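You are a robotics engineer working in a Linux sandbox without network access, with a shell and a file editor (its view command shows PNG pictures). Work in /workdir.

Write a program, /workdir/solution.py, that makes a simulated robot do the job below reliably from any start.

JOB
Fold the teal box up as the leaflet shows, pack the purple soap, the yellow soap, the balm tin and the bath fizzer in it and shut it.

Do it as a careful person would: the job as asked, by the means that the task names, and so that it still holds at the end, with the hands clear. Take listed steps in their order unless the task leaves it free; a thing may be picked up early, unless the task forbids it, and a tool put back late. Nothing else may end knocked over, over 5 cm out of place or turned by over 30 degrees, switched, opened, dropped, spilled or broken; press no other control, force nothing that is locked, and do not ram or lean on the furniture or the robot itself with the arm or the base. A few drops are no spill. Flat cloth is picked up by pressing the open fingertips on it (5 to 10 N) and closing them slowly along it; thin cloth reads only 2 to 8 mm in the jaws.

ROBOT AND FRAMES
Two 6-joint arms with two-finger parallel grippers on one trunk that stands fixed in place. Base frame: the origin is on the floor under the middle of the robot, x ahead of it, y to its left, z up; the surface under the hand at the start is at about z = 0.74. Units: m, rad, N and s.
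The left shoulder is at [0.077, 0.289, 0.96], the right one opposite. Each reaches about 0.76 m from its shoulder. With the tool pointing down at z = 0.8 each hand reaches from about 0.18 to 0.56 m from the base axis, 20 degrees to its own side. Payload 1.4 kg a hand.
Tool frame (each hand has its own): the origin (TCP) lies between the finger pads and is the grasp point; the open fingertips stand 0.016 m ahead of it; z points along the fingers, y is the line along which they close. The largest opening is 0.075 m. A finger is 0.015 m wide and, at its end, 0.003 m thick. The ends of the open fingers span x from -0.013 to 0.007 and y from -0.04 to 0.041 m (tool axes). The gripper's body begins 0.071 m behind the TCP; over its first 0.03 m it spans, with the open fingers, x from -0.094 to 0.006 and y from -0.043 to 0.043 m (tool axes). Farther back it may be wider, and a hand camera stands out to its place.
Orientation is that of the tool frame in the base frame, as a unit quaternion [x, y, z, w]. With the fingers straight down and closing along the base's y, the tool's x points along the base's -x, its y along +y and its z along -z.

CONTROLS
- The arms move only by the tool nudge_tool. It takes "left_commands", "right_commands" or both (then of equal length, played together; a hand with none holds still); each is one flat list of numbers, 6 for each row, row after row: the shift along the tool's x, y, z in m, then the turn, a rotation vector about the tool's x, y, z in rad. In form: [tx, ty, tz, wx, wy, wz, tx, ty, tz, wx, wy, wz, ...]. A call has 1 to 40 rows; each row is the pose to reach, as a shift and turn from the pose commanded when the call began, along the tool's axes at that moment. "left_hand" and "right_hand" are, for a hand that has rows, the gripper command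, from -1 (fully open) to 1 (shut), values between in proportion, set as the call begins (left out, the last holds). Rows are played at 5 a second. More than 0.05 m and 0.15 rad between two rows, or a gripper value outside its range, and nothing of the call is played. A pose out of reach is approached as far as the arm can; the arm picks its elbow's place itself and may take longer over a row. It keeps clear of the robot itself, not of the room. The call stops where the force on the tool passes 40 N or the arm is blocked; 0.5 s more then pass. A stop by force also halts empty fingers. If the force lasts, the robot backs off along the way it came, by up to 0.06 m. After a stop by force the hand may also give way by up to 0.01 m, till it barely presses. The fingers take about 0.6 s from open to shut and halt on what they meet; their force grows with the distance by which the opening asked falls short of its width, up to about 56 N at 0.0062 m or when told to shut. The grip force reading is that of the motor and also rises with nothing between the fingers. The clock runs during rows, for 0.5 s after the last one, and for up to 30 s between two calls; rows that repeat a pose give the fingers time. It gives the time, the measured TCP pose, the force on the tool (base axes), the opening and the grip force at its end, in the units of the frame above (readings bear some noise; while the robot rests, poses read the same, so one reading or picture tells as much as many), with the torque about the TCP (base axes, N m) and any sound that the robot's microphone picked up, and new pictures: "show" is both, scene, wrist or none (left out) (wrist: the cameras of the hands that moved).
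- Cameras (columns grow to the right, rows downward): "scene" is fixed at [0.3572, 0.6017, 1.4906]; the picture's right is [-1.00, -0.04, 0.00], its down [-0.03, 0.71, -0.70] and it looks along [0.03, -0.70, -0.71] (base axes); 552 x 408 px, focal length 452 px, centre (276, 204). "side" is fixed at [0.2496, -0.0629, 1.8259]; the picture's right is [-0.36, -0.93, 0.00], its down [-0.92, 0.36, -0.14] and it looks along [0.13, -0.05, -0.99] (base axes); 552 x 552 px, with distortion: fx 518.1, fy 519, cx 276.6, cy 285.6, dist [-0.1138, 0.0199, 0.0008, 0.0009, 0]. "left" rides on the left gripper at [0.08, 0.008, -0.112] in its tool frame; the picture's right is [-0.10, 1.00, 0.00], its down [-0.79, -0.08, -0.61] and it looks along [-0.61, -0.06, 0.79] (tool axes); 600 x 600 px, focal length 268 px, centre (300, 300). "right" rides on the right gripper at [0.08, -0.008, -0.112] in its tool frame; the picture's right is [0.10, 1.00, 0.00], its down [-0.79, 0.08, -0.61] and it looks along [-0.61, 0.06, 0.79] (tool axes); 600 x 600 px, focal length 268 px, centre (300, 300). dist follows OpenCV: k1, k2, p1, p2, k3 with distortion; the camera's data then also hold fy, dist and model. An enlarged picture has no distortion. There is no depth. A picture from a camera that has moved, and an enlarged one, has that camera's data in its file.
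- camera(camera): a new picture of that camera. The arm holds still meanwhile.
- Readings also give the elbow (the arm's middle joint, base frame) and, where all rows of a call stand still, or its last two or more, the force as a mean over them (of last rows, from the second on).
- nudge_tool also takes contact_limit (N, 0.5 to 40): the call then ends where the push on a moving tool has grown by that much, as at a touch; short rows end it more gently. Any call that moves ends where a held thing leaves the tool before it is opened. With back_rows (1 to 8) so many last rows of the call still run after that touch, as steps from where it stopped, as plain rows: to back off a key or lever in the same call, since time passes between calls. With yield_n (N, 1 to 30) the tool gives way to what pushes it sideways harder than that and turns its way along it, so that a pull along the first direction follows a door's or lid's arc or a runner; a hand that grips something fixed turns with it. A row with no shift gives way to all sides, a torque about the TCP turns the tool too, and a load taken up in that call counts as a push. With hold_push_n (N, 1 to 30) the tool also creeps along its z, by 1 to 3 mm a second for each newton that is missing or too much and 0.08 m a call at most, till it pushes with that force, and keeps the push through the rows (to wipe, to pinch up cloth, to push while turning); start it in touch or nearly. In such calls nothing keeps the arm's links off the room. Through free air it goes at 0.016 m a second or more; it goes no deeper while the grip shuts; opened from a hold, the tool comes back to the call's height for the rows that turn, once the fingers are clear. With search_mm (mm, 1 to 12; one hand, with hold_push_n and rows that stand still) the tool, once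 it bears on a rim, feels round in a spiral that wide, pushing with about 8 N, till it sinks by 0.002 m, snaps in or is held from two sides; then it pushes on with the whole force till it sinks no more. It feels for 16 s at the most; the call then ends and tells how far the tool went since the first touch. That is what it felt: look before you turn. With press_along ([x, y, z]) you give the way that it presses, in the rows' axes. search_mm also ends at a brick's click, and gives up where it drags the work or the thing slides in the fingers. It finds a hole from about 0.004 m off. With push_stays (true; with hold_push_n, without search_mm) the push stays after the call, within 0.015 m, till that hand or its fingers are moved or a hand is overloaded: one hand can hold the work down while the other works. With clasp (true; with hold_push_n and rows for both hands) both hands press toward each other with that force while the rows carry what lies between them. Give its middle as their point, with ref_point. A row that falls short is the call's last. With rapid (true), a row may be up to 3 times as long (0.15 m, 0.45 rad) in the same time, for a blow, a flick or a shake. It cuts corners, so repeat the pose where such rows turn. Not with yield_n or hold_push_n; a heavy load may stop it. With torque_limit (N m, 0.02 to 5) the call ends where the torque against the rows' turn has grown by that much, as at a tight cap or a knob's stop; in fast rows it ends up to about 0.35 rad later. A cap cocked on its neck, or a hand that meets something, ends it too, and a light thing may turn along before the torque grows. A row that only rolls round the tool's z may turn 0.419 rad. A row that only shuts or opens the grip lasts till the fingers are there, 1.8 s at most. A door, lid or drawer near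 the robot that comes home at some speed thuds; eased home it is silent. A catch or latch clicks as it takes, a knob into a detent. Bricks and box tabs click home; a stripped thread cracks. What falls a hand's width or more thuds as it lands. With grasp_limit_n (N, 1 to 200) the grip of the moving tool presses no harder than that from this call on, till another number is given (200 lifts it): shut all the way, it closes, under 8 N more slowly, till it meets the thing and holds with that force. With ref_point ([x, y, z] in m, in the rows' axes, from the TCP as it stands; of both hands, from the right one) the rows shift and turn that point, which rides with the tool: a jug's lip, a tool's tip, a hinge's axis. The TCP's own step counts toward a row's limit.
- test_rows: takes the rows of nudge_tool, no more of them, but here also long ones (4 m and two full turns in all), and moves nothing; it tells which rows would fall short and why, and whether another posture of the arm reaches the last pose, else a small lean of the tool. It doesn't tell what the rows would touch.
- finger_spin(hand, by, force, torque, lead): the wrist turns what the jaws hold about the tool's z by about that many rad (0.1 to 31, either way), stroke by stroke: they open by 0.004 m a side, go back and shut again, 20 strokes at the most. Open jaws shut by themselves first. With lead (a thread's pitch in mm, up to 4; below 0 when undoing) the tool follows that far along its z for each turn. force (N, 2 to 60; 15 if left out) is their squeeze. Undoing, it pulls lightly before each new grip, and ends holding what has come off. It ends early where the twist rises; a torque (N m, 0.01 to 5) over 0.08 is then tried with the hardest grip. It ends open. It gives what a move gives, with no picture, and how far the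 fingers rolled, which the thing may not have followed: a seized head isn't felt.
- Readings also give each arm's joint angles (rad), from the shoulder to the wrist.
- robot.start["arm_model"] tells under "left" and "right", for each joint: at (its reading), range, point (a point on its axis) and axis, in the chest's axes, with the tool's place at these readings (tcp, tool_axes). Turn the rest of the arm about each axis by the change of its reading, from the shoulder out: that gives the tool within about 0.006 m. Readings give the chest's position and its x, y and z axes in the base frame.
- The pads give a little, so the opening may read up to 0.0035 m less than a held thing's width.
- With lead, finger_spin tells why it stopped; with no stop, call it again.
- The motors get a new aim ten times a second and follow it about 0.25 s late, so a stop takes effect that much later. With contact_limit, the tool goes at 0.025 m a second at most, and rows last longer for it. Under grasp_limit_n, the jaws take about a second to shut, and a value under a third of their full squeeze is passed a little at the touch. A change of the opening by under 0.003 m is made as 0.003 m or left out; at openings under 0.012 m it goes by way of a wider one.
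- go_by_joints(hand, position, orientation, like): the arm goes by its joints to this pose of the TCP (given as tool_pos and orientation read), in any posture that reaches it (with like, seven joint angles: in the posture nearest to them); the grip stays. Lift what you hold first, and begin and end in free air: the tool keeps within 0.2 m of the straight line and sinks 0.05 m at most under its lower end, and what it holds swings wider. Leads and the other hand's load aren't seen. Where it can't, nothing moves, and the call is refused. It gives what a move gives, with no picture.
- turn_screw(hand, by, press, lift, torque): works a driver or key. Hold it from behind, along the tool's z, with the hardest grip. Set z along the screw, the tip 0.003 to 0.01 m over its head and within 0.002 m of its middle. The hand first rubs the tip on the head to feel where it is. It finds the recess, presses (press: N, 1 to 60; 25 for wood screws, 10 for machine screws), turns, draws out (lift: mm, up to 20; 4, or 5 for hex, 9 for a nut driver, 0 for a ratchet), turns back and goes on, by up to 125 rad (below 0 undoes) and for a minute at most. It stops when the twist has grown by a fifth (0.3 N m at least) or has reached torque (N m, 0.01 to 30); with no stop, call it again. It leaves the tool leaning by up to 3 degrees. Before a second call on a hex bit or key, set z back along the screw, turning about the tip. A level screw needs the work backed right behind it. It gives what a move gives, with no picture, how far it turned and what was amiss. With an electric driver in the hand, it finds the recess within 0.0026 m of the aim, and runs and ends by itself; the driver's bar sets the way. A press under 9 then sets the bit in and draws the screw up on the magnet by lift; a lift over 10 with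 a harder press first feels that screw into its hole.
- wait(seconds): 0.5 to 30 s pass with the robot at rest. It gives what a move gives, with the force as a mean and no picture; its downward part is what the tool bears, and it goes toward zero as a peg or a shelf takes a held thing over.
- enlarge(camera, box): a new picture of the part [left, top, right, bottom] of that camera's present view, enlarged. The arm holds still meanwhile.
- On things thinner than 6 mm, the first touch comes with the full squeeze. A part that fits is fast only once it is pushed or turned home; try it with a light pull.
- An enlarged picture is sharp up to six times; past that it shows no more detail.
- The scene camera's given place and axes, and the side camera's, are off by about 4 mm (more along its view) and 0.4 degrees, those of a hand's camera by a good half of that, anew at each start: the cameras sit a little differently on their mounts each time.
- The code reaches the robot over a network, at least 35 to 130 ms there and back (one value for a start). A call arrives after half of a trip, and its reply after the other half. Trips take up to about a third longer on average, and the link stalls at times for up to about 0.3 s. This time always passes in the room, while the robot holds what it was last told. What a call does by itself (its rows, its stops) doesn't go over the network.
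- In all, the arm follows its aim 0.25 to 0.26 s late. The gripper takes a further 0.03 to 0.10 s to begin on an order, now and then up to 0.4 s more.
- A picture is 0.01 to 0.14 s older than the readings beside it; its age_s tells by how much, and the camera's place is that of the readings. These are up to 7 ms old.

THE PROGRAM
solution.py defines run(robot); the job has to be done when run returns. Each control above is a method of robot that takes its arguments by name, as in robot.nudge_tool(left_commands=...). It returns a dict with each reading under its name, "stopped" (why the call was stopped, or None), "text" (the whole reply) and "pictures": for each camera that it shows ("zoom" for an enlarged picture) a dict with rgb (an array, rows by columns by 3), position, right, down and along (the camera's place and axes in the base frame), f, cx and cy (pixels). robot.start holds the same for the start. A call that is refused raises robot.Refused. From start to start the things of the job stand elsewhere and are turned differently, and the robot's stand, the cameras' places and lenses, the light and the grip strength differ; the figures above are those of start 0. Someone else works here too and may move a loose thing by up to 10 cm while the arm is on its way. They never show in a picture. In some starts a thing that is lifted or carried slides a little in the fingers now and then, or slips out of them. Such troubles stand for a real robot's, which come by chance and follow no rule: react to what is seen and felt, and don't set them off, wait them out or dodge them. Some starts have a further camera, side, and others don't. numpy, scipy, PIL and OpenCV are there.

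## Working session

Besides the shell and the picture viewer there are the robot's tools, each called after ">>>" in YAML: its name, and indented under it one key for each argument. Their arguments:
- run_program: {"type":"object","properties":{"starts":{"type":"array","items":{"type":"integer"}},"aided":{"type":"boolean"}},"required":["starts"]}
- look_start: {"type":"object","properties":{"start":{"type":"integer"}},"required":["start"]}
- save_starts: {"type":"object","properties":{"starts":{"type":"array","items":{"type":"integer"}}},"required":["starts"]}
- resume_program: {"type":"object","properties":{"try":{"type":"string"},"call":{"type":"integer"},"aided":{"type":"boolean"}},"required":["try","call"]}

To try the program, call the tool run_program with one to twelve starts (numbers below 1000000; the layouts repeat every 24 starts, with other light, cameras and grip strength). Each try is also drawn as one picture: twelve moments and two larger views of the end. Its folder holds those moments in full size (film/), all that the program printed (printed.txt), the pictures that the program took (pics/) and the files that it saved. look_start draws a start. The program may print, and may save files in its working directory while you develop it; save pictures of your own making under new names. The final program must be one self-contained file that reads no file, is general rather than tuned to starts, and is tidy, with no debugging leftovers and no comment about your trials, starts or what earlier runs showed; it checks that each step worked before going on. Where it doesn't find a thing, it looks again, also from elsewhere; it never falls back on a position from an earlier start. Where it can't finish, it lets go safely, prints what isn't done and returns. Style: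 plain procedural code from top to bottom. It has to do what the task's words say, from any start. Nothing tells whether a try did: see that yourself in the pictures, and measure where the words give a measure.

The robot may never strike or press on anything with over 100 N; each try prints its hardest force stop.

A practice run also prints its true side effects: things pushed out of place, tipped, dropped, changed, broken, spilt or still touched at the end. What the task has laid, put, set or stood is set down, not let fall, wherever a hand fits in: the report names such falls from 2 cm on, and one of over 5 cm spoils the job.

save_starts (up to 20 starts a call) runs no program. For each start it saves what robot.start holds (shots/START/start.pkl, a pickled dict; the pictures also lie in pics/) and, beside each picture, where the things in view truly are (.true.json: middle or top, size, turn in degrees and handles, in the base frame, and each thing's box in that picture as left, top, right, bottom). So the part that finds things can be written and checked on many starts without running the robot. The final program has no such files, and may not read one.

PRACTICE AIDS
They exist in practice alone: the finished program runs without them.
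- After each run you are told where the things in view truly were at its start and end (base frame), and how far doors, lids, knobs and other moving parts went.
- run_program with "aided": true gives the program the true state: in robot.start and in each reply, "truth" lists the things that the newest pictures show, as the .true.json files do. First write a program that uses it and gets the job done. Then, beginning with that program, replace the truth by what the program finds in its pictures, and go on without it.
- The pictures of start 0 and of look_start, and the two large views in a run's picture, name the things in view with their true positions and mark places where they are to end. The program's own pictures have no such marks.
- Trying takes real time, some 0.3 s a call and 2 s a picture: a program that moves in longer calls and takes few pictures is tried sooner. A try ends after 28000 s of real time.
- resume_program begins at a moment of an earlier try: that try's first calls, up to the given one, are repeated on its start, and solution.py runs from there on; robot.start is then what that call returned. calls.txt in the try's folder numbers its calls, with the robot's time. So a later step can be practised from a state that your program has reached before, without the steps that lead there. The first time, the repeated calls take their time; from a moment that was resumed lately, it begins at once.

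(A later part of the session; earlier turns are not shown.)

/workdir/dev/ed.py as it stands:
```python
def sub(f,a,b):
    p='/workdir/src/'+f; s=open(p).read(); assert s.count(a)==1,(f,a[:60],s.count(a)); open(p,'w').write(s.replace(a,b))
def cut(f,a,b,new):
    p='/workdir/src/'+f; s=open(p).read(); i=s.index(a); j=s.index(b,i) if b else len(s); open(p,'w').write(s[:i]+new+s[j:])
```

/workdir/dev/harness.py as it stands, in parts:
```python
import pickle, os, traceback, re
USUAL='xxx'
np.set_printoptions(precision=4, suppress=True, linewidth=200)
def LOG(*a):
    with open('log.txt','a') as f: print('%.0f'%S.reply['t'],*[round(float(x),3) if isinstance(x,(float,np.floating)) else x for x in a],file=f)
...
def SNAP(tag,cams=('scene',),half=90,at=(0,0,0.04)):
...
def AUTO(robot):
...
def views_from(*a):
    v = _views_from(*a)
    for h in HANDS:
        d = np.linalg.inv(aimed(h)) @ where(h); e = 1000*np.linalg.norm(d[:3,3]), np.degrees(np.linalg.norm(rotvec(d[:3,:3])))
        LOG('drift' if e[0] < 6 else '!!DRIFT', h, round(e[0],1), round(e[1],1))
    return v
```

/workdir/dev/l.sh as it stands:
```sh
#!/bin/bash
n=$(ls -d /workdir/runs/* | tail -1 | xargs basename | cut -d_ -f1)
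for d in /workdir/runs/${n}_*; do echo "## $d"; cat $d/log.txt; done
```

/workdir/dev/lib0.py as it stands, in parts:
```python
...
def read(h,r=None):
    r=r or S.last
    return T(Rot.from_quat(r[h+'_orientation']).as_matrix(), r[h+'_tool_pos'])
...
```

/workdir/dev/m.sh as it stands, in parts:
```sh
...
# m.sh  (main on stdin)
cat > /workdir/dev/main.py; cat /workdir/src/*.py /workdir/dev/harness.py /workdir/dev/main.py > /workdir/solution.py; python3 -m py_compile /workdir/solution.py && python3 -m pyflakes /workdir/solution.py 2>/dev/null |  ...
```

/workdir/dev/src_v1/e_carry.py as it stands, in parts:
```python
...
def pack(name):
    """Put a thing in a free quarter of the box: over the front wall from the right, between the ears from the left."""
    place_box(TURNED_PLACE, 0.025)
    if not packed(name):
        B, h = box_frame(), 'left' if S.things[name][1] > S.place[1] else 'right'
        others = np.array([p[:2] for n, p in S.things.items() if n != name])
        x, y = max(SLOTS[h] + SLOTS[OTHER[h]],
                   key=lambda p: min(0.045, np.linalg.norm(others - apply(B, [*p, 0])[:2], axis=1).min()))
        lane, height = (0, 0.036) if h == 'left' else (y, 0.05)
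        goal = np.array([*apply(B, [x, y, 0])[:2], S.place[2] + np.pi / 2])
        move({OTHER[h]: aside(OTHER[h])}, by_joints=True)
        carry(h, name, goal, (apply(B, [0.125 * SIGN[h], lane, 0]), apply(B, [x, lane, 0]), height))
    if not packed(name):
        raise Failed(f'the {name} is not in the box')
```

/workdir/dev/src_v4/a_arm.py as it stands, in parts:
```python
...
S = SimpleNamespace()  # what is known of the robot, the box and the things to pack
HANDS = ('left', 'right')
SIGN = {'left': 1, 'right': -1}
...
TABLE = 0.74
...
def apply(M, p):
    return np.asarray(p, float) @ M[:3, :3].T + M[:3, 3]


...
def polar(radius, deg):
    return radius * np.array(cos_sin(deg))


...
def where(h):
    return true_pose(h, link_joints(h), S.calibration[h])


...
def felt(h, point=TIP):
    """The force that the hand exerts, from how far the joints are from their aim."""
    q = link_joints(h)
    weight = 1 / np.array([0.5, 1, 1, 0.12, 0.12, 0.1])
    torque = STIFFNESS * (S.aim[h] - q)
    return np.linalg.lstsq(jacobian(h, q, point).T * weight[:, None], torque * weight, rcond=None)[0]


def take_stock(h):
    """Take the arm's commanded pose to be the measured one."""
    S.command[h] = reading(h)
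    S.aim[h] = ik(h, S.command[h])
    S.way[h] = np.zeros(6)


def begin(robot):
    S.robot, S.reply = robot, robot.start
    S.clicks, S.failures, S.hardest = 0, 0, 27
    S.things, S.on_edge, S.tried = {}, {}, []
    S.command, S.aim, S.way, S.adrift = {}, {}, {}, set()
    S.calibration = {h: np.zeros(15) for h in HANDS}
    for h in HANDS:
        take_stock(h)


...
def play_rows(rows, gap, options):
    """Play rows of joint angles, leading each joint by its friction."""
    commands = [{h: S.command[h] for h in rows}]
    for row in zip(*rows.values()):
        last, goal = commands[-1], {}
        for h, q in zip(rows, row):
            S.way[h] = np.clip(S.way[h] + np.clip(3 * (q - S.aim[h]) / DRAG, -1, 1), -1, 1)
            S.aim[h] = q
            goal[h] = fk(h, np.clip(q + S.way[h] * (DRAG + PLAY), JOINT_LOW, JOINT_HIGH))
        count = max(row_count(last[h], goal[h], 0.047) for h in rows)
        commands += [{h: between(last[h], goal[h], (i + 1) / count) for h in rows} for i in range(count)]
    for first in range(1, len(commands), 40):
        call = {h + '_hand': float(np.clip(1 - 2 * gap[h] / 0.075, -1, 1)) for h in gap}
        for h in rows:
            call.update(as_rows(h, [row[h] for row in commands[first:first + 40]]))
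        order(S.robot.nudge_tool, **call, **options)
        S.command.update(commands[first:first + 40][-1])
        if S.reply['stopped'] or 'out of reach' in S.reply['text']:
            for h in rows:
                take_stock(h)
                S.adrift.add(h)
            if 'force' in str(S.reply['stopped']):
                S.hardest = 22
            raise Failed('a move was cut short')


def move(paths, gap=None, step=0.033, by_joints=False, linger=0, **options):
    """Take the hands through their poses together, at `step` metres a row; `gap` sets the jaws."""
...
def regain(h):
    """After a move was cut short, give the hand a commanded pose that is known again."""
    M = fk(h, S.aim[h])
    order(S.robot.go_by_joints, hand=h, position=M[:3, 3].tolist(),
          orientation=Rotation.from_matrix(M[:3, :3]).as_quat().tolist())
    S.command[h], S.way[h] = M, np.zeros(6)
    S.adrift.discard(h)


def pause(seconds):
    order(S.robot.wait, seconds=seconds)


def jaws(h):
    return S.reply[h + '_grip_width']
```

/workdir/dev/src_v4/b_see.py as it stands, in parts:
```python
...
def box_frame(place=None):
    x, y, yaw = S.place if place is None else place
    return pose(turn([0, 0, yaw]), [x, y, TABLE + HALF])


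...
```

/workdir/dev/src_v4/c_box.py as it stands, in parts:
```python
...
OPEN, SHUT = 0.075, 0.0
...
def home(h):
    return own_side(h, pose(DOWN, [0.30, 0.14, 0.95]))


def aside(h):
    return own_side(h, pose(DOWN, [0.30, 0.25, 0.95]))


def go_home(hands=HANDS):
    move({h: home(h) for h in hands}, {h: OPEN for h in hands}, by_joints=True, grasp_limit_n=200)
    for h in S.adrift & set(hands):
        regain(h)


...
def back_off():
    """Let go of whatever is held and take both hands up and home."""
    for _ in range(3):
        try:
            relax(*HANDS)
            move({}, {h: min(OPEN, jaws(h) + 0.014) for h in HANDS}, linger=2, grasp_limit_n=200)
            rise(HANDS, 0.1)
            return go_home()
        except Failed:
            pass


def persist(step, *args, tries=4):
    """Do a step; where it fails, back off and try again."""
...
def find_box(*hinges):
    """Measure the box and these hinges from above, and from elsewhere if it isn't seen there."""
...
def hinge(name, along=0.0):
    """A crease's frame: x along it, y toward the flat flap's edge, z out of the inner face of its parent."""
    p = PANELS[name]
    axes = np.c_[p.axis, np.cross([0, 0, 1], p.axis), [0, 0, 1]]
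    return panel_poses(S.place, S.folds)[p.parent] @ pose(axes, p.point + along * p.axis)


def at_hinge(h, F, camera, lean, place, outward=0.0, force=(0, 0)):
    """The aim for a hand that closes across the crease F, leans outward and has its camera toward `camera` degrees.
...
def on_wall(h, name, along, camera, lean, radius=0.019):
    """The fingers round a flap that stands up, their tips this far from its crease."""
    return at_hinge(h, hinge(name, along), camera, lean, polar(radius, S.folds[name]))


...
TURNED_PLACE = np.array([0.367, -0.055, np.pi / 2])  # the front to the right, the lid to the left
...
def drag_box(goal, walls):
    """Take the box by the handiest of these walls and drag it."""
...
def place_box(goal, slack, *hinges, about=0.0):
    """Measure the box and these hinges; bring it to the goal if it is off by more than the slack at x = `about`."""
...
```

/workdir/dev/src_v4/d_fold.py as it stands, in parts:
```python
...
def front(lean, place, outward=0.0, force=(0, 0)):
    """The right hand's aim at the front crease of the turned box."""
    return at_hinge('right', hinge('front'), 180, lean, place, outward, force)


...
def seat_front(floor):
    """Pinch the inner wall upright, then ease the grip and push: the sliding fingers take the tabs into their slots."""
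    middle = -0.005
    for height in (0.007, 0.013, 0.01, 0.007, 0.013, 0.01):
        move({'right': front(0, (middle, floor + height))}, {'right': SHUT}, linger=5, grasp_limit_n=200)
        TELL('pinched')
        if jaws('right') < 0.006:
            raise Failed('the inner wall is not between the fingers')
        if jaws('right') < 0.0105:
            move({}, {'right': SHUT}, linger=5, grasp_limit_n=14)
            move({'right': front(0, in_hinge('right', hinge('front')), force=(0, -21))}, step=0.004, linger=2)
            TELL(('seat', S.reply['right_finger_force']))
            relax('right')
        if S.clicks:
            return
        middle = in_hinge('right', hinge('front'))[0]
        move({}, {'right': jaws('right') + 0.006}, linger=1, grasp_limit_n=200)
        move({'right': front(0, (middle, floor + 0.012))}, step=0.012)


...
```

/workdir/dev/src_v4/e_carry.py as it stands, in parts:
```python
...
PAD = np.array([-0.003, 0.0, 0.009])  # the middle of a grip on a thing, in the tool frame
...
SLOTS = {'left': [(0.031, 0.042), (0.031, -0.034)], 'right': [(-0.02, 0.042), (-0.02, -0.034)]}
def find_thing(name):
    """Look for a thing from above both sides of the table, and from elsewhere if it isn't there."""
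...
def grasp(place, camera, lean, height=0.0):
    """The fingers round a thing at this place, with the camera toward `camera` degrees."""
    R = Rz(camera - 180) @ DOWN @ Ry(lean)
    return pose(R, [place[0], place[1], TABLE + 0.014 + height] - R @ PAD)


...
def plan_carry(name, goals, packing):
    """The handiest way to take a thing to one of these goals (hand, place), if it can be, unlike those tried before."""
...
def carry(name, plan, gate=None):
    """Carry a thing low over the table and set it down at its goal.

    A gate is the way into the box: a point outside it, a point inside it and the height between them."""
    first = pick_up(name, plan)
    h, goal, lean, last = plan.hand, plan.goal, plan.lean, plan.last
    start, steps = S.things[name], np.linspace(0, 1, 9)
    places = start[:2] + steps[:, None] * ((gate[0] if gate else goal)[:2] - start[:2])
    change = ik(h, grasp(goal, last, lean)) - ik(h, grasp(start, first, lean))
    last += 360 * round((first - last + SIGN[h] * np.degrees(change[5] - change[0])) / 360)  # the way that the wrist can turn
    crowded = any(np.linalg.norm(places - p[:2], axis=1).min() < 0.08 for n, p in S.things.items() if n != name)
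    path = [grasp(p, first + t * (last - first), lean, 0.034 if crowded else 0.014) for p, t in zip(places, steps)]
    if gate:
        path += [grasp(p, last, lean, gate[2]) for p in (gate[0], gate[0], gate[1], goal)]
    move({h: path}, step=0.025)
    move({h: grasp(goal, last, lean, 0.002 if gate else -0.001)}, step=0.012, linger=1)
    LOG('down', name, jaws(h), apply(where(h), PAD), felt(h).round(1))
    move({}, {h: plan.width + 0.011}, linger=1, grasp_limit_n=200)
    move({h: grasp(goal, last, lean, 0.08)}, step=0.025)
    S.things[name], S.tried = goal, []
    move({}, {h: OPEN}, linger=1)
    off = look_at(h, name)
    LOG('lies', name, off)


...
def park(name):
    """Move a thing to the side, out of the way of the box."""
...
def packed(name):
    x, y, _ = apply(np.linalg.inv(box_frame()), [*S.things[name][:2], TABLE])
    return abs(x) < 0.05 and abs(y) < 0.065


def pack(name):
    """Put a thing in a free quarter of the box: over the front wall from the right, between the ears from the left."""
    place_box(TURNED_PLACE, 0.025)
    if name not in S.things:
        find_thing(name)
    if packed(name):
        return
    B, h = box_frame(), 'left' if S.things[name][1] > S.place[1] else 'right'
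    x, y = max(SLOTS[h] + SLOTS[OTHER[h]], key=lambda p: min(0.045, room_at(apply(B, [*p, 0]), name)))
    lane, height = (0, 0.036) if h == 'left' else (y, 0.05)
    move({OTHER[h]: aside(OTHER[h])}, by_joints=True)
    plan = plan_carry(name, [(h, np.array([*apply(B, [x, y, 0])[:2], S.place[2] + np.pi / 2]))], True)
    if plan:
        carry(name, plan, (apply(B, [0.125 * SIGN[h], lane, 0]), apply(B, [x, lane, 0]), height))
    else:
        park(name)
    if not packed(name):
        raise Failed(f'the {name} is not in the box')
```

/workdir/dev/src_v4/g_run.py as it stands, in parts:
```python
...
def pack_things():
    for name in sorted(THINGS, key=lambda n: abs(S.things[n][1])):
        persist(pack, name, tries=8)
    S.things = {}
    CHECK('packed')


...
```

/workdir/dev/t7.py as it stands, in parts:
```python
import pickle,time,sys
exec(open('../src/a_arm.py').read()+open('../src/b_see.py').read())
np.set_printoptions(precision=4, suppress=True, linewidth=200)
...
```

View /tmp/s.png

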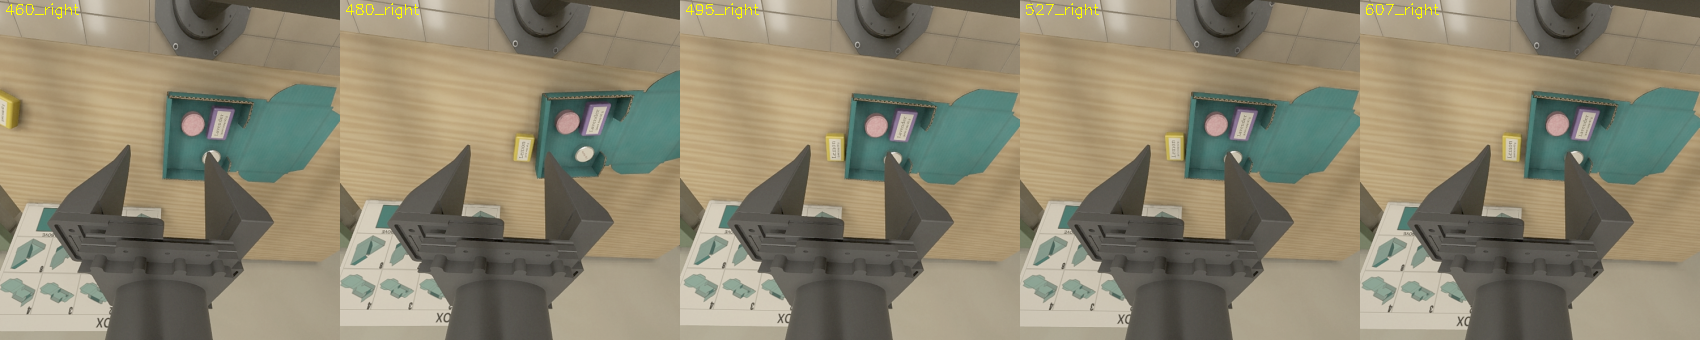

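```bash
cd /workdir && python3 - <<'EOF'
exec(open('dev/ed.py').read())
sub('a_arm.py',"S.command, S.aim, S.way, S.adrift = {}, {}, {}, set()","S.command, S.aim, S.way = {}, {}, {}")
sub('a_arm.py',"""            for h in rows:
                take_stock(h)
                S.adrift.add(h)
""","""            for h in HANDS if S.reply['stopped'] else rows:  # a stop resets the resting hand's command too
                take_stock(h)
""")
sub('a_arm.py',"""    S.command[h], S.way[h] = M, np.zeros(6)
    S.adrift.discard(h)
""","""    S.command[h], S.way[h] = M, np.zeros(6)
""")
sub('c_box.py',"""def go_home(hands=HANDS):
    move({h: home(h) for h in hands}, {h: OPEN for h in hands}, by_joints=True, grasp_limit_n=200)
    for h in S.adrift & set(hands):
        regain(h)
""","""def go_home():
    move({h: home(h) for h in HANDS}, {h: OPEN for h in HANDS}, by_joints=True, grasp_limit_n=200)
""")
sub('c_box.py',"""            return go_home()
""","""            go_home()
            for h in HANDS:
                regain(h)
            return
""")
sub('c_box.py',"""    return at_hinge(h, hinge(name, along), camera, lean, polar(radius, S.folds[name]))
""","""    above_things = 0.007 * (name == 'front')
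    return at_hinge(h, hinge(name, along), camera, lean, polar(radius + above_things, S.folds[name]))
""")
sub('d_fold.py',"""        move({'right': front(0, (middle, floor + height))}, {'right': SHUT}, linger=5, grasp_limit_n=200)
""","""        move({'right': front(0, (middle, floor + height))}, {'right': SHUT}, step=0.047, grasp_limit_n=200)
        pause(1)
""")
sub('e_carry.py',"""    LOG('down', name, jaws(h), apply(where(h), PAD), felt(h).round(1))
""","""    LOG('down', name, jaws(h), apply(where(h), PAD), felt(h).round(1))
    if gate and apply(where(h), PAD)[2] > TABLE + 0.027:  # something is in the way, so set it down outside
        goal = gate[0]
        move({h: path[:-4:-1] + [grasp(goal, last, lean, z) for z in (0.012, 0.002)]}, step=0.02, linger=1)
""")
cut('e_carry.py','def pack(name):','    x, y = max(SLOTS','''def pack(name):
    """Put a thing in a free quarter of the box: over the front wall from the right, between the ears from the left."""
    if S.failures:
        find_thing(name)
        find_box()
        if packed(name):
            return
    h = 'left' if S.things[name][1] > S.place[1] else 'right'
    finger_room = np.clip(S.things[name][1] + 0.175 - TURNED_PLACE[1], 0, 0.08) if h == 'right' else 0
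    place_box(TURNED_PLACE + [0, finger_room, 0], 0.025)
    B = box_frame()
''')
sub('e_carry.py',"else (y, 0.05)","else (y, 0.058)")
sub('e_carry.py',"""[0.125 * SIGN[h], lane, 0]), apply(B, [x, lane, 0]), height))
""","""[0.15 * SIGN[h], lane, 0]), apply(B, [x, lane, 0]), height))
        find_box()
""")
s=open('dev/harness.py').read().replace("USUAL='xxx'","USUAL='.*joints allow.*'").replace("        LOG('drift' if e[0] < 6 else '!!DRIFT', h,","        if e[0] > 5: LOG('!!DRIFT', h,")
open('dev/harness.py','w').write(s)
EOF
tail -28 src/e_carry.py; grep -n "go_home(" src/*; grep -B6 -A3 STOP runs/152_start110/log.txt | grep -v "joints allow\|drift" | cut -c1-200
dev/m.sh <<'EOF'
def main(robot):
    AUTO(robot)
    name='yellow soap'
    persist(pack,'bath fizzer')
    B=box_frame(); move({'left': aside('left')}, by_joints=True)
    plan=plan_carry(name,[('right',np.array([*apply(B,[-0.14,0.0,0])[:2],S.place[2]+np.pi/2]))],True)
    carry(name,plan); go_home()
    drag_box(S.place+[0,-0.036,0],['front']); find_box(); SNAP('near'); LOG(S.place,S.things)
    pack_things(); SNAP('end')
EOF
```

```text
def packed(name):
    x, y, _ = apply(np.linalg.inv(box_frame()), [*S.things[name][:2], TABLE])
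    return abs(x) < 0.05 and abs(y) < 0.065


def pack(name):
    """Put a thing in a free quarter of the box: over the front wall from the right, between the ears from the left."""
    if S.failures:
        find_thing(name)
        find_box()
        if packed(name):
            return
    h = 'left' if S.things[name][1] > S.place[1] else 'right'
    finger_room = np.clip(S.things[name][1] + 0.175 - TURNED_PLACE[1], 0, 0.08) if h == 'right' else 0
    place_box(TURNED_PLACE + [0, finger_room, 0], 0.025)
    B = box_frame()
    x, y = max(SLOTS[h] + SLOTS[OTHER[h]], key=lambda p: min(0.045, room_at(apply(B, [*p, 0]), name)))
    lane, height = (0, 0.036) if h == 'left' else (y, 0.058)
    move({OTHER[h]: aside(OTHER[h])}, by_joints=True)
    plan = plan_carry(name, [(h, np.array([*apply(B, [x, y, 0])[:2], S.place[2] + np.pi / 2]))], True)
    if plan:
        carry(name, plan, (apply(B, [0.15 * SIGN[h], lane, 0]), apply(B, [x, lane, 0]), height))
        find_box()
    else:
        park(name)
    if not packed(name):
        raise Failed(f'the {name} is not in the box')
src/c_box.py:22:def go_home():
src/c_box.py:38:            go_home()
src/e_carry.py:164:    go_home()
447 gripped 0.003
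455 !!STOP 305 None ["far as the arm can: row 1 (row 1: the arm can't take that pose from this posture; short by 0.0 m and 0.07 rad)"]
455 !! 305 right hand out of reach, approached as far as the arm can: row 1 (row 1: the arm can't take that pose from this posture; short by 0.0 m and 0.07 rad)
456 !!FAILED crease_front [] a move was cut short
```

>>> resume_program:
  try: "152_start115"
  call: 356
  aided: true

```text
start 115: the program ran to its end; ended at 682 s after 145 calls; force stops 0; side effects: none; picture: runs/154_start115/film.png
truly, at the start (base frame, m): teal box middle [0.441, 0.034, 0.741], turned -71.0 degrees; purple soap middle [0.308, 0.28, 0.751], turned -89.0 degrees; teal box inside top [0.442, 0.035, 0.743], turned -71.0 degrees; yellow soap middle [0.349, -0.216, 0.751], turned 142.0 degrees; balm tin middle [0.487, 0.28, 0.75], turned 23.0 degrees; bath fizzer middle [0.456, -0.193, 0.752], turned 118.0 degrees; teal box right front ear middle [0.383, -0.105, 0.741], turned to -0.0 degrees (shut 90.0, open 0.0); teal box inner wall middle [0.301, -0.014, 0.741], turned to 0.0 degrees (shut 90.0, open 0.0); teal box wall top middle [0.324, -0.006, 0.741], turned to -0.0 degrees (shut 90.0, open 0.0); teal box front wall middle [0.348, 0.002, 0.741], turned to -0.0 degrees (shut 90.0, open 0.0); teal box left side middle [0.404, 0.141, 0.741], turned to 0.0 degrees (shut 90.0, open 0.0); teal box left front ear middle [0.309, 0.109, 0.741], turned to -0.0 degrees (shut 90.0, open 0.0); teal box right side middle [0.478, -0.073, 0.741], turned to 0.0 degrees (shut 90.0, open 0.0); teal box left back ear middle [0.497, 0.173, 0.741], turned to 0.0 degrees (shut 90.0, open 0.0); teal box right back ear middle [0.57, -0.041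, 0.741], turned to 0.0 degrees (shut 90.0, open 0.0); teal box back wall middle [0.534, 0.066, 0.741], turned to -0.0 degrees (shut 90.0, open 0.0)
truly, at the end (base frame, m): teal box middle [0.367, -0.058, 0.741], turned 0.0 degrees; purple soap middle [0.404, -0.019, 0.754], turned -4.0 degrees; teal box inside top [0.367, -0.056, 0.743], turned 0.0 degrees; yellow soap middle [0.329, -0.081, 0.754], turned 180.0 degrees; balm tin middle [0.408, -0.076, 0.753], turned 22.0 degrees; bath fizzer middle [0.318, -0.026, 0.755], turned 38.0 degrees; teal box wall top middle [0.366, -0.132, 0.785], turned to 88.7 degrees (shut 90.0, open 0.0); teal box left front ear middle [0.302, -0.131, 0.763], turned to 89.5 degrees (shut 90.0, open 0.0); teal box inner wall middle [0.366, -0.128, 0.764], turned to 90.3 degrees (shut 90.0, open 0.0); teal box front wall middle [0.366, -0.135, 0.763], turned to 89.3 degrees (shut 90.0, open 0.0); teal box left side middle [0.275, -0.057, 0.763], turned to 89.2 degrees (shut 90.0, open 0.0); teal box left lid wing middle [0.265, 0.137, 0.742], turned to 0.3 degrees (shut 90.0, open 0.0); teal box lid middle [0.368, 0.133, 0.742], turned to -0.0 degrees (shut 90.0, open 0.0); teal box left back ear middle [0.299, 0.023, 0.763], turned to 71.8 degrees (shut 90.0, open 0.0); teal box lid flap middle [0.369, 0.222, 0.742], turned to 0.0 degrees (shut 90.0, open 0.0); teal box back wall middle [0.368, 0.04, 0.742], turned to 0.0 degrees (shut 90.0, open 0.0)
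truly, parts that move: teal box right front ear turns from 90 (shut) to 0 (open) degrees: -0 at the start, -2.7 to 155 on the way, 89.5 at the end; teal box inner wall turns from 90 (shut) to 0 (open) degrees: 0 at the start, 0 to 108.7 on the way, 90.3 at the end; teal box wall top turns from 90 (shut) to 0 (open) degrees: -0 at the start, -0 to 98.9 on the way, 88.7 at the end; teal box front wall turns from 90 (shut) to 0 (open) degrees: -0 at the start, -0 to 89.9 on the way, 89.3 at the end; teal box left side turns from 90 (shut) to 0 (open) degrees: 0 at the start, 0 to 135.6 on the way, 89.2 at the end; teal box left front ear turns from 90 (shut) to 0 (open) degrees: -0 at the start, -2.6 to 144.6 on the way, 89.5 at the end; teal box right side turns from 90 (shut) to 0 (open) degrees: 0 at the start, 0 to 135.7 on the way, 89.2 at the end; teal box left back ear turns from 90 (shut) to 0 (open) degrees: 0 at the start, -2.6 to 144 on the way, 71.8 at the end
```

```bash
cd /workdir && dev/l.sh | cut -c1-150 | grep -v "gripped [a-z]"
```

```text
## /workdir/runs/154_start115
511 ## from [(np.float64(0.00029999999999998545), '152_start115/ck_lock_front'), (np.float64(0.005428627819256002), '141_start79/ck_lock_front'), (np.
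512 found [ 0.3748 -0.0678  1.5916] {}
520 round bath fizzer [ 0.3215 -0.4647  0.7535] [0.4 0.4 0.3]
531 down bath fizzer 0.045 [ 0.3286 -0.0877  0.7556] [ 0.4 -0.8  0.5]
534 lies bath fizzer 0.001
536 found [ 0.3749 -0.0674  1.5904] {}
543 round yellow soap [ 0.3197 -0.362   0.7523] [0.1 0.1 1.8]
550 down yellow soap 0.042 [ 0.3747 -0.2052  0.7524] [ 0.2 -0.6  0.6]
554 lies yellow soap 0.002
556 drag right [ 0.3764 -0.1437  0.7833] 34.043
563 gripped 0.009
570 found [ 0.3767 -0.1085  1.5901] {}
570 [ 0.3767 -0.1085  1.5901] {'purple soap': array([0.4256, 0.4394, 0.5223]), 'bath fizzer': array([ 0.3323, -0.0902,  0.2704]), 'yellow soap': array
571 found [ 0.3768 -0.1083  1.5901] {}
571 drag right [ 0.3782 -0.1846  0.7833] 34.499
579 gripped 0.009
585 found [ 0.3687 -0.0595  1.5649] {}
592 round bath fizzer [ 0.3309 -0.0808  0.7556] [-0.3  0.2 -0.2]
601 down bath fizzer 0.045 [ 0.3254 -0.029   0.7554] [0.3 0.  0.4]
605 lies bath fizzer 0.005
607 found [ 0.3685 -0.059   1.5652] {}
608 found [ 0.3685 -0.0589  1.5653] {}
614 round yellow soap [ 0.3755 -0.2138  0.7528] [-0.   0.   0.9]
624 down yellow soap 0.042 [ 0.323  -0.0783  0.7546] [ 0.4 -0.5  0.9]
628 lies yellow soap 0.005
630 found [ 0.3689 -0.0585  1.5642] {}
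631 found [ 0.3686 -0.0581  1.564 ] {}
639 round purple soap [0.4199 0.4411 0.753 ] [-0.  -0.6  0.7]
649 down purple soap 0.042 [ 0.403  -0.0258  0.7566] [-0.1 -0.1 -0.3]
653 lies purple soap 0.005
656 found [ 0.3687 -0.0589  1.5654] {}
657 found [ 0.3687 -0.0588  1.5653] {}
664 round balm tin [0.3252 0.4422 0.7533] [ 0.3 -0.4  0.3]
675 down balm tin 0.042 [ 0.4038 -0.0793  0.7592] [ 0.  -0.2 -0.9]
679 lies balm tin 0.012
681 found [ 0.3687 -0.0591  1.5647] {}
681 == checkpoint packed call 500
```

```bash
cd /workdir && python3 - <<'EOF'
exec(open('dev/ed.py').read())
cut('e_carry.py',"    lane, height = (0, 0.036)","    else:\n        park(name)",'''    goal = np.array([*apply(B, [x, y, 0])[:2], S.place[2] + np.pi / 2])
    if np.linalg.norm(S.things[name][:2] - S.place[:2]) < 0.14:
        gate = S.things[name], goal, 0.058
    elif h == 'right':
        gate = apply(B, [-0.15, y, 0]), goal, 0.058
    else:
        gate = apply(B, [0.15, 0, 0]), apply(B, [x, 0, 0]), 0.036
    move({OTHER[h]: aside(OTHER[h])}, by_joints=True)
    plan = plan_carry(name, [(h, goal)], True)
    if plan:
        carry(name, plan, gate)
        find_box()
''')
EOF
tail -22 src/e_carry.py; dev/full.sh
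cat > dev/g.sh <<'EOF'
#!/bin/bash
/workdir/dev/l.sh | grep '!!\|DONE\|##\|Failed\|Error' | grep -v "heard: click\|!!LOOK True\|  raise" | cut -c1-${1:-170}
EOF
chmod +x dev/g.sh
```

```text
            return
    h = 'left' if S.things[name][1] > S.place[1] else 'right'
    finger_room = np.clip(S.things[name][1] + 0.175 - TURNED_PLACE[1], 0, 0.08) if h == 'right' else 0
    place_box(TURNED_PLACE + [0, finger_room, 0], 0.025)
    B = box_frame()
    x, y = max(SLOTS[h] + SLOTS[OTHER[h]], key=lambda p: min(0.045, room_at(apply(B, [*p, 0]), name)))
    goal = np.array([*apply(B, [x, y, 0])[:2], S.place[2] + np.pi / 2])
    if np.linalg.norm(S.things[name][:2] - S.place[:2]) < 0.14:
        gate = S.things[name], goal, 0.058
    elif h == 'right':
        gate = apply(B, [-0.15, y, 0]), goal, 0.058
    else:
        gate = apply(B, [0.15, 0, 0]), apply(B, [x, 0, 0]), 0.036
    move({OTHER[h]: aside(OTHER[h])}, by_joints=True)
    plan = plan_carry(name, [(h, goal)], True)
    if plan:
        carry(name, plan, gate)
        find_box()
    else:
        park(name)
    if not packed(name):
        raise Failed(f'the {name} is not in the box')
```

>>> run_program:
  starts: [119,120,121,122,123,124,125,126,127,128,129,130]

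```text
start 119: the program ran to its end; ended at 985 s after 649 calls; force stops 0; side effects: none; picture: runs/155_start119/film.png
truly, at the start (base frame, m): teal box middle [0.401, 0.146, 0.741], turned -91.0 degrees; purple soap middle [0.282, 0.376, 0.751], turned 52.0 degrees; teal box inside top [0.402, 0.146, 0.743], turned -91.0 degrees; yellow soap middle [0.435, -0.123, 0.751], turned 0.0 degrees; balm tin middle [0.382, 0.371, 0.75], turned -11.0 degrees; bath fizzer middle [0.299, -0.161, 0.752], turned -36.0 degrees; teal box right front ear middle [0.299, 0.035, 0.741], turned to -0.0 degrees (shut 90.0, open 0.0); teal box right side middle [0.399, 0.033, 0.741], turned to 0.0 degrees (shut 90.0, open 0.0); teal box left front ear middle [0.302, 0.261, 0.741], turned to -0.0 degrees (shut 90.0, open 0.0); teal box wall top middle [0.278, 0.148, 0.741], turned to -0.0 degrees (shut 90.0, open 0.0); teal box front wall middle [0.302, 0.148, 0.741], turned to -0.0 degrees (shut 90.0, open 0.0); teal box inner wall middle [0.253, 0.148, 0.741], turned to 0.0 degrees (shut 90.0, open 0.0); teal box left side middle [0.402, 0.26, 0.741], turned to 0.0 degrees (shut 90.0, open 0.0); teal box right back ear middle [0.497, 0.032, 0.741], turned to 0.0 degrees (shut 90.0, open 0.0); teal box left back ear middle [0.5, 0.258, 0.741], turned to 0.0 degrees (shut 90.0, open 0.0); teal box back wall middle [0.499, 0.145, 0.741], turned to -0.0 degrees (shut 90.0, open 0.0)
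truly, at the end (base frame, m): teal box middle [0.377, -0.071, 0.741], turned 0.0 degrees; purple soap middle [0.417, -0.032, 0.754], turned -1.0 degrees; teal box inside top [0.377, -0.069, 0.743], turned 0.0 degrees; balm tin middle [0.335, -0.033, 0.753], turned 11.0 degrees; bath fizzer middle [0.334, -0.088, 0.755], turned -57.0 degrees; teal box wall top middle [0.377, -0.144, 0.785], turned to 88.7 degrees (shut 90.0, open 0.0); teal box left front ear middle [0.312, -0.144, 0.763], turned to 89.5 degrees (shut 90.0, open 0.0); teal box left lid wing middle [0.293, -0.066, 0.767], turned to 97.8 degrees (shut 90.0, open 0.0); teal box lid middle [0.377, -0.064, 0.784], turned to 93.4 degrees (shut 90.0, open 0.0); teal box left side middle [0.286, -0.07, 0.763], turned to 89.2 degrees (shut 90.0, open 0.0); teal box lid flap middle [0.377, -0.136, 0.766], turned to 86.1 degrees (shut 90.0, open 0.0); teal box inner wall middle [0.377, -0.14, 0.764], turned to 90.3 degrees (shut 90.0, open 0.0); teal box front wall middle [0.377, -0.147, 0.763], turned to 89.3 degrees (shut 90.0, open 0.0); teal box left back ear middle [0.31, 0.003, 0.763], turned to 89.3 degrees (shut 90.0, open 0.0); teal box right front ear middle [0.442, -0.144, 0.763], turned to 89.5 degrees (shut 90.0, open 0.0); teal box back wall middle [0.378, 0.007, 0.763], turned to 87.2 degrees (shut 90.0, open 0.0)
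truly, parts that move: teal box right front ear turns from 90 (shut) to 0 (open) degrees: -0 at the start, -1.4 to 149.2 on the way, 89.5 at the end; teal box right side turns from 90 (shut) to 0 (open) degrees: 0 at the start, 0 to 134.9 on the way, 89.2 at the end; teal box left front ear turns from 90 (shut) to 0 (open) degrees: -0 at the start, -3.6 to 149.4 on the way, 89.5 at the end; teal box wall top turns from 90 (shut) to 0 (open) degrees: -0 at the start, -0 to 99.7 on the way, 88.7 at the end; teal box front wall turns from 90 (shut) to 0 (open) degrees: -0 at the start, -0 to 90.8 on the way, 89.3 at the end; teal box inner wall turns from 90 (shut) to 0 (open) degrees: 0 at the start, -3.6 to 109 on the way, 90.3 at the end; teal box left side turns from 90 (shut) to 0 (open) degrees: 0 at the start, 0 to 136.1 on the way, 89.2 at the end; teal box right back ear turns from 90 (shut) to 0 (open) degrees: 0 at the start, -1.4 to 150.8 on the way, 89.4 at the end

start 120: the program ran to its end; ended at 953 s after 605 calls; force stops 0; side effects: none; picture: runs/155_start120/film.png
truly, at the start (base frame, m): teal box middle [0.394, 0.01, 0.741], turned -111.0 degrees; purple soap middle [0.426, 0.179, 0.751], turned 137.0 degrees; teal box inside top [0.396, 0.009, 0.743], turned -111.0 degrees; yellow soap middle [0.253, -0.265, 0.751], turned -175.0 degrees; balm tin middle [0.245, 0.231, 0.75], turned 130.0 degrees; bath fizzer middle [0.486, -0.266, 0.752], turned 159.0 degrees; teal box left front ear middle [0.34, 0.151, 0.741], turned to -0.0 degrees (shut 90.0, open 0.0); teal box right side middle [0.354, -0.096, 0.741], turned to 0.0 degrees (shut 90.0, open 0.0); teal box left side middle [0.434, 0.116, 0.741], turned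 to 0.0 degrees (shut 90.0, open 0.0); teal box right back ear middle [0.445, -0.13, 0.741], turned to 0.0 degrees (shut 90.0, open 0.0); teal box front wall middle [0.302, 0.045, 0.741], turned to -0.0 degrees (shut 90.0, open 0.0); teal box wall top middle [0.279, 0.054, 0.741], turned to -0.0 degrees (shut 90.0, open 0.0); teal box inner wall middle [0.256, 0.062, 0.741], turned to 0.0 degrees (shut 90.0, open 0.0); teal box right front ear middle [0.26, -0.06, 0.741], turned to -0.0 degrees (shut 90.0, open 0.0); teal box right lid wing middle [0.538, -0.156, 0.741], turned to 0.0 degrees (shut 90.0, open 0.0); teal box left back ear middle [0.525, 0.081, 0.741], turned to 0.0 degrees (shut 90.0, open 0.0)
truly, at the end (base frame, m): teal box middle [0.379, -0.079, 0.741], turned 1.0 degrees; purple soap middle [0.415, -0.041, 0.754], turned 180.0 degrees; teal box inside top [0.379, -0.077, 0.743], turned 1.0 degrees; balm tin middle [0.338, -0.044, 0.753], turned -161.0 degrees; bath fizzer middle [0.337, -0.099, 0.755], turned 75.0 degrees; teal box wall top middle [0.379, -0.152, 0.785], turned to 89.9 degrees (shut 90.0, open 0.0); teal box left front ear middle [0.315, -0.153, 0.763], turned to 89.5 degrees (shut 90.0, open 0.0); teal box left lid wing middle [0.295, -0.075, 0.768], turned to 100.5 degrees (shut 90.0, open 0.0); teal box left side middle [0.287, -0.08, 0.763], turned to 89.2 degrees (shut 90.0, open 0.0); teal box lid middle [0.379, -0.072, 0.784], turned to 93.1 degrees (shut 90.0, open 0.0); teal box lid flap middle [0.379, -0.144, 0.766], turned to 86.5 degrees (shut 90.0, open 0.0); teal box inner wall middle [0.379, -0.148, 0.763], turned to 89.1 degrees (shut 90.0, open 0.0); teal box front wall middle [0.379, -0.156, 0.763], turned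 to 89.3 degrees (shut 90.0, open 0.0); teal box left back ear middle [0.311, -0.006, 0.763], turned to 89.3 degrees (shut 90.0, open 0.0); teal box right front ear middle [0.444, -0.151, 0.763], turned to 89.5 degrees (shut 90.0, open 0.0); teal box back wall middle [0.378, -0.001, 0.763], turned to 87.6 degrees (shut 90.0, open 0.0)
truly, parts that move: teal box left front ear turns from 90 (shut) to 0 (open) degrees: -0 at the start, -3.2 to 147.1 on the way, 89.5 at the end; teal box right side turns from 90 (shut) to 0 (open) degrees: 0 at the start, 0 to 135.4 on the way, 89.2 at the end; teal box left side turns from 90 (shut) to 0 (open) degrees: 0 at the start, 0 to 135.9 on the way, 89.2 at the end; teal box right back ear turns from 90 (shut) to 0 (open) degrees: 0 at the start, -2.1 to 90.3 on the way, 90 at the end; teal box front wall turns from 90 (shut) to 0 (open) degrees: -0 at the start, -0 to 89.9 on the way, 89.3 at the end; teal box wall top turns from 90 (shut) to 0 (open) degrees: -0 at the start, -0 to 99.6 on the way, 89.9 at the end; teal box inner wall turns from 90 (shut) to 0 (open) degrees: 0 at the start, 0 to 108.6 on the way, 89.1 at the end; teal box right front ear turns from 90 (shut) to 0 (open) degrees: -0 at the start, -2.1 to 152.4 on the way, 89.5 at the end

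start 121: the program ran to its end; ended at 942 s after 613 calls; force stops 0; side effects: none; picture: runs/155_start121/film.png
truly, at the start (base frame, m): teal box middle [0.417, 0.082, 0.741], turned -86.0 degrees; purple soap middle [0.517, 0.274, 0.751], turned 9.0 degrees; teal box inside top [0.418, 0.082, 0.743], turned -86.0 degrees; yellow soap middle [0.409, -0.383, 0.751], turned 153.0 degrees; balm tin middle [0.338, 0.294, 0.75], turned -80.0 degrees; bath fizzer middle [0.62, -0.145, 0.752], turned -24.0 degrees; teal box left front ear middle [0.309, 0.188, 0.741], turned to -0.0 degrees (shut 90.0, open 0.0); teal box front wall middle [0.319, 0.075, 0.741], turned to -0.0 degrees (shut 90.0, open 0.0); teal box wall top middle [0.294, 0.074, 0.741], turned to -0.0 degrees (shut 90.0, open 0.0); teal box inner wall middle [0.269, 0.072, 0.741], turned to 0.0 degrees (shut 90.0, open 0.0); teal box left side middle [0.409, 0.194, 0.741], turned to 0.0 degrees (shut 90.0, open 0.0); teal box right front ear middle [0.324, -0.038, 0.741], turned to -0.0 degrees (shut 90.0, open 0.0); teal box right side middle [0.424, -0.031, 0.741], turned to 0.0 degrees (shut 90.0, open 0.0); teal box left back ear middle [0.507, 0.2, 0.741], turned to 0.0 degrees (shut 90.0, open 0.0); teal box back wall middle [0.515, 0.088, 0.741], turned to -0.0 degrees (shut 90.0, open 0.0); teal box right back ear middle [0.521, -0.025, 0.741], turned to 0.0 degrees (shut 90.0, open 0.0)
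truly, at the end (base frame, m): teal box middle [0.377, -0.078, 0.741], turned -1.0 degrees; purple soap middle [0.415, -0.039, 0.754], turned -2.0 degrees; teal box inside top [0.377, -0.076, 0.743], turned -1.0 degrees; yellow soap middle [0.337, -0.098, 0.754], turned 179.0 degrees; bath fizzer middle [0.414, -0.101, 0.755], turned -44.0 degrees; teal box wall top middle [0.376, -0.151, 0.785], turned to 89.5 degrees (shut 90.0, open 0.0); teal box left lid wing middle [0.292, -0.072, 0.768], turned to 97.4 degrees (shut 90.0, open 0.0); teal box lid middle [0.377, -0.071, 0.784], turned to 92.9 degrees (shut 90.0, open 0.0); teal box left side middle [0.285, -0.076, 0.763], turned to 89.1 degrees (shut 90.0, open 0.0); teal box lid flap middle [0.376, -0.143, 0.766], turned to 86.6 degrees (shut 90.0, open 0.0); teal box inner wall middle [0.376, -0.148, 0.763], turned to 89.6 degrees (shut 90.0, open 0.0); teal box front wall middle [0.376, -0.155, 0.763], turned to 89.3 degrees (shut 90.0, open 0.0); teal box left back ear middle [0.311, -0.003, 0.763], turned to 89.3 degrees (shut 90.0, open 0.0); teal box right front ear middle [0.44, -0.152, 0.763], turned to 89.5 degrees (shut 90.0, open 0.0); teal box back wall middle [0.378, 0.0, 0.763], turned to 87.4 degrees (shut 90.0, open 0.0); teal box right lid wing middle [0.461, -0.075, 0.768], turned to 101.2 degrees (shut 90.0, open 0.0)
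truly, parts that move: teal box left front ear turns from 90 (shut) to 0 (open) degrees: -0 at the start, -4 to 149.7 on the way, 89.5 at the end; teal box front wall turns from 90 (shut) to 0 (open) degrees: -0 at the start, -0 to 89.9 on the way, 89.3 at the end; teal box wall top turns from 90 (shut) to 0 (open) degrees: -0 at the start, -0 to 97.7 on the way, 89.5 at the end; teal box inner wall turns from 90 (shut) to 0 (open) degrees: 0 at the start, 0 to 109.3 on the way, 89.6 at the end; teal box left side turns from 90 (shut) to 0 (open) degrees: 0 at the start, 0 to 136.3 on the way, 89.1 at the end; teal box right front ear turns from 90 (shut) to 0 (open) degrees: -0 at the start, -3.3 to 151.9 on the way, 89.5 at the end; teal box right side turns from 90 (shut) to 0 (open) degrees: 0 at the start, 0 to 136 on the way, 89.1 at the end; teal box left back ear turns from 90 (shut) to 0 (open) degrees: 0 at the start, -4 to 147.1 on the way, 89.3 at the end

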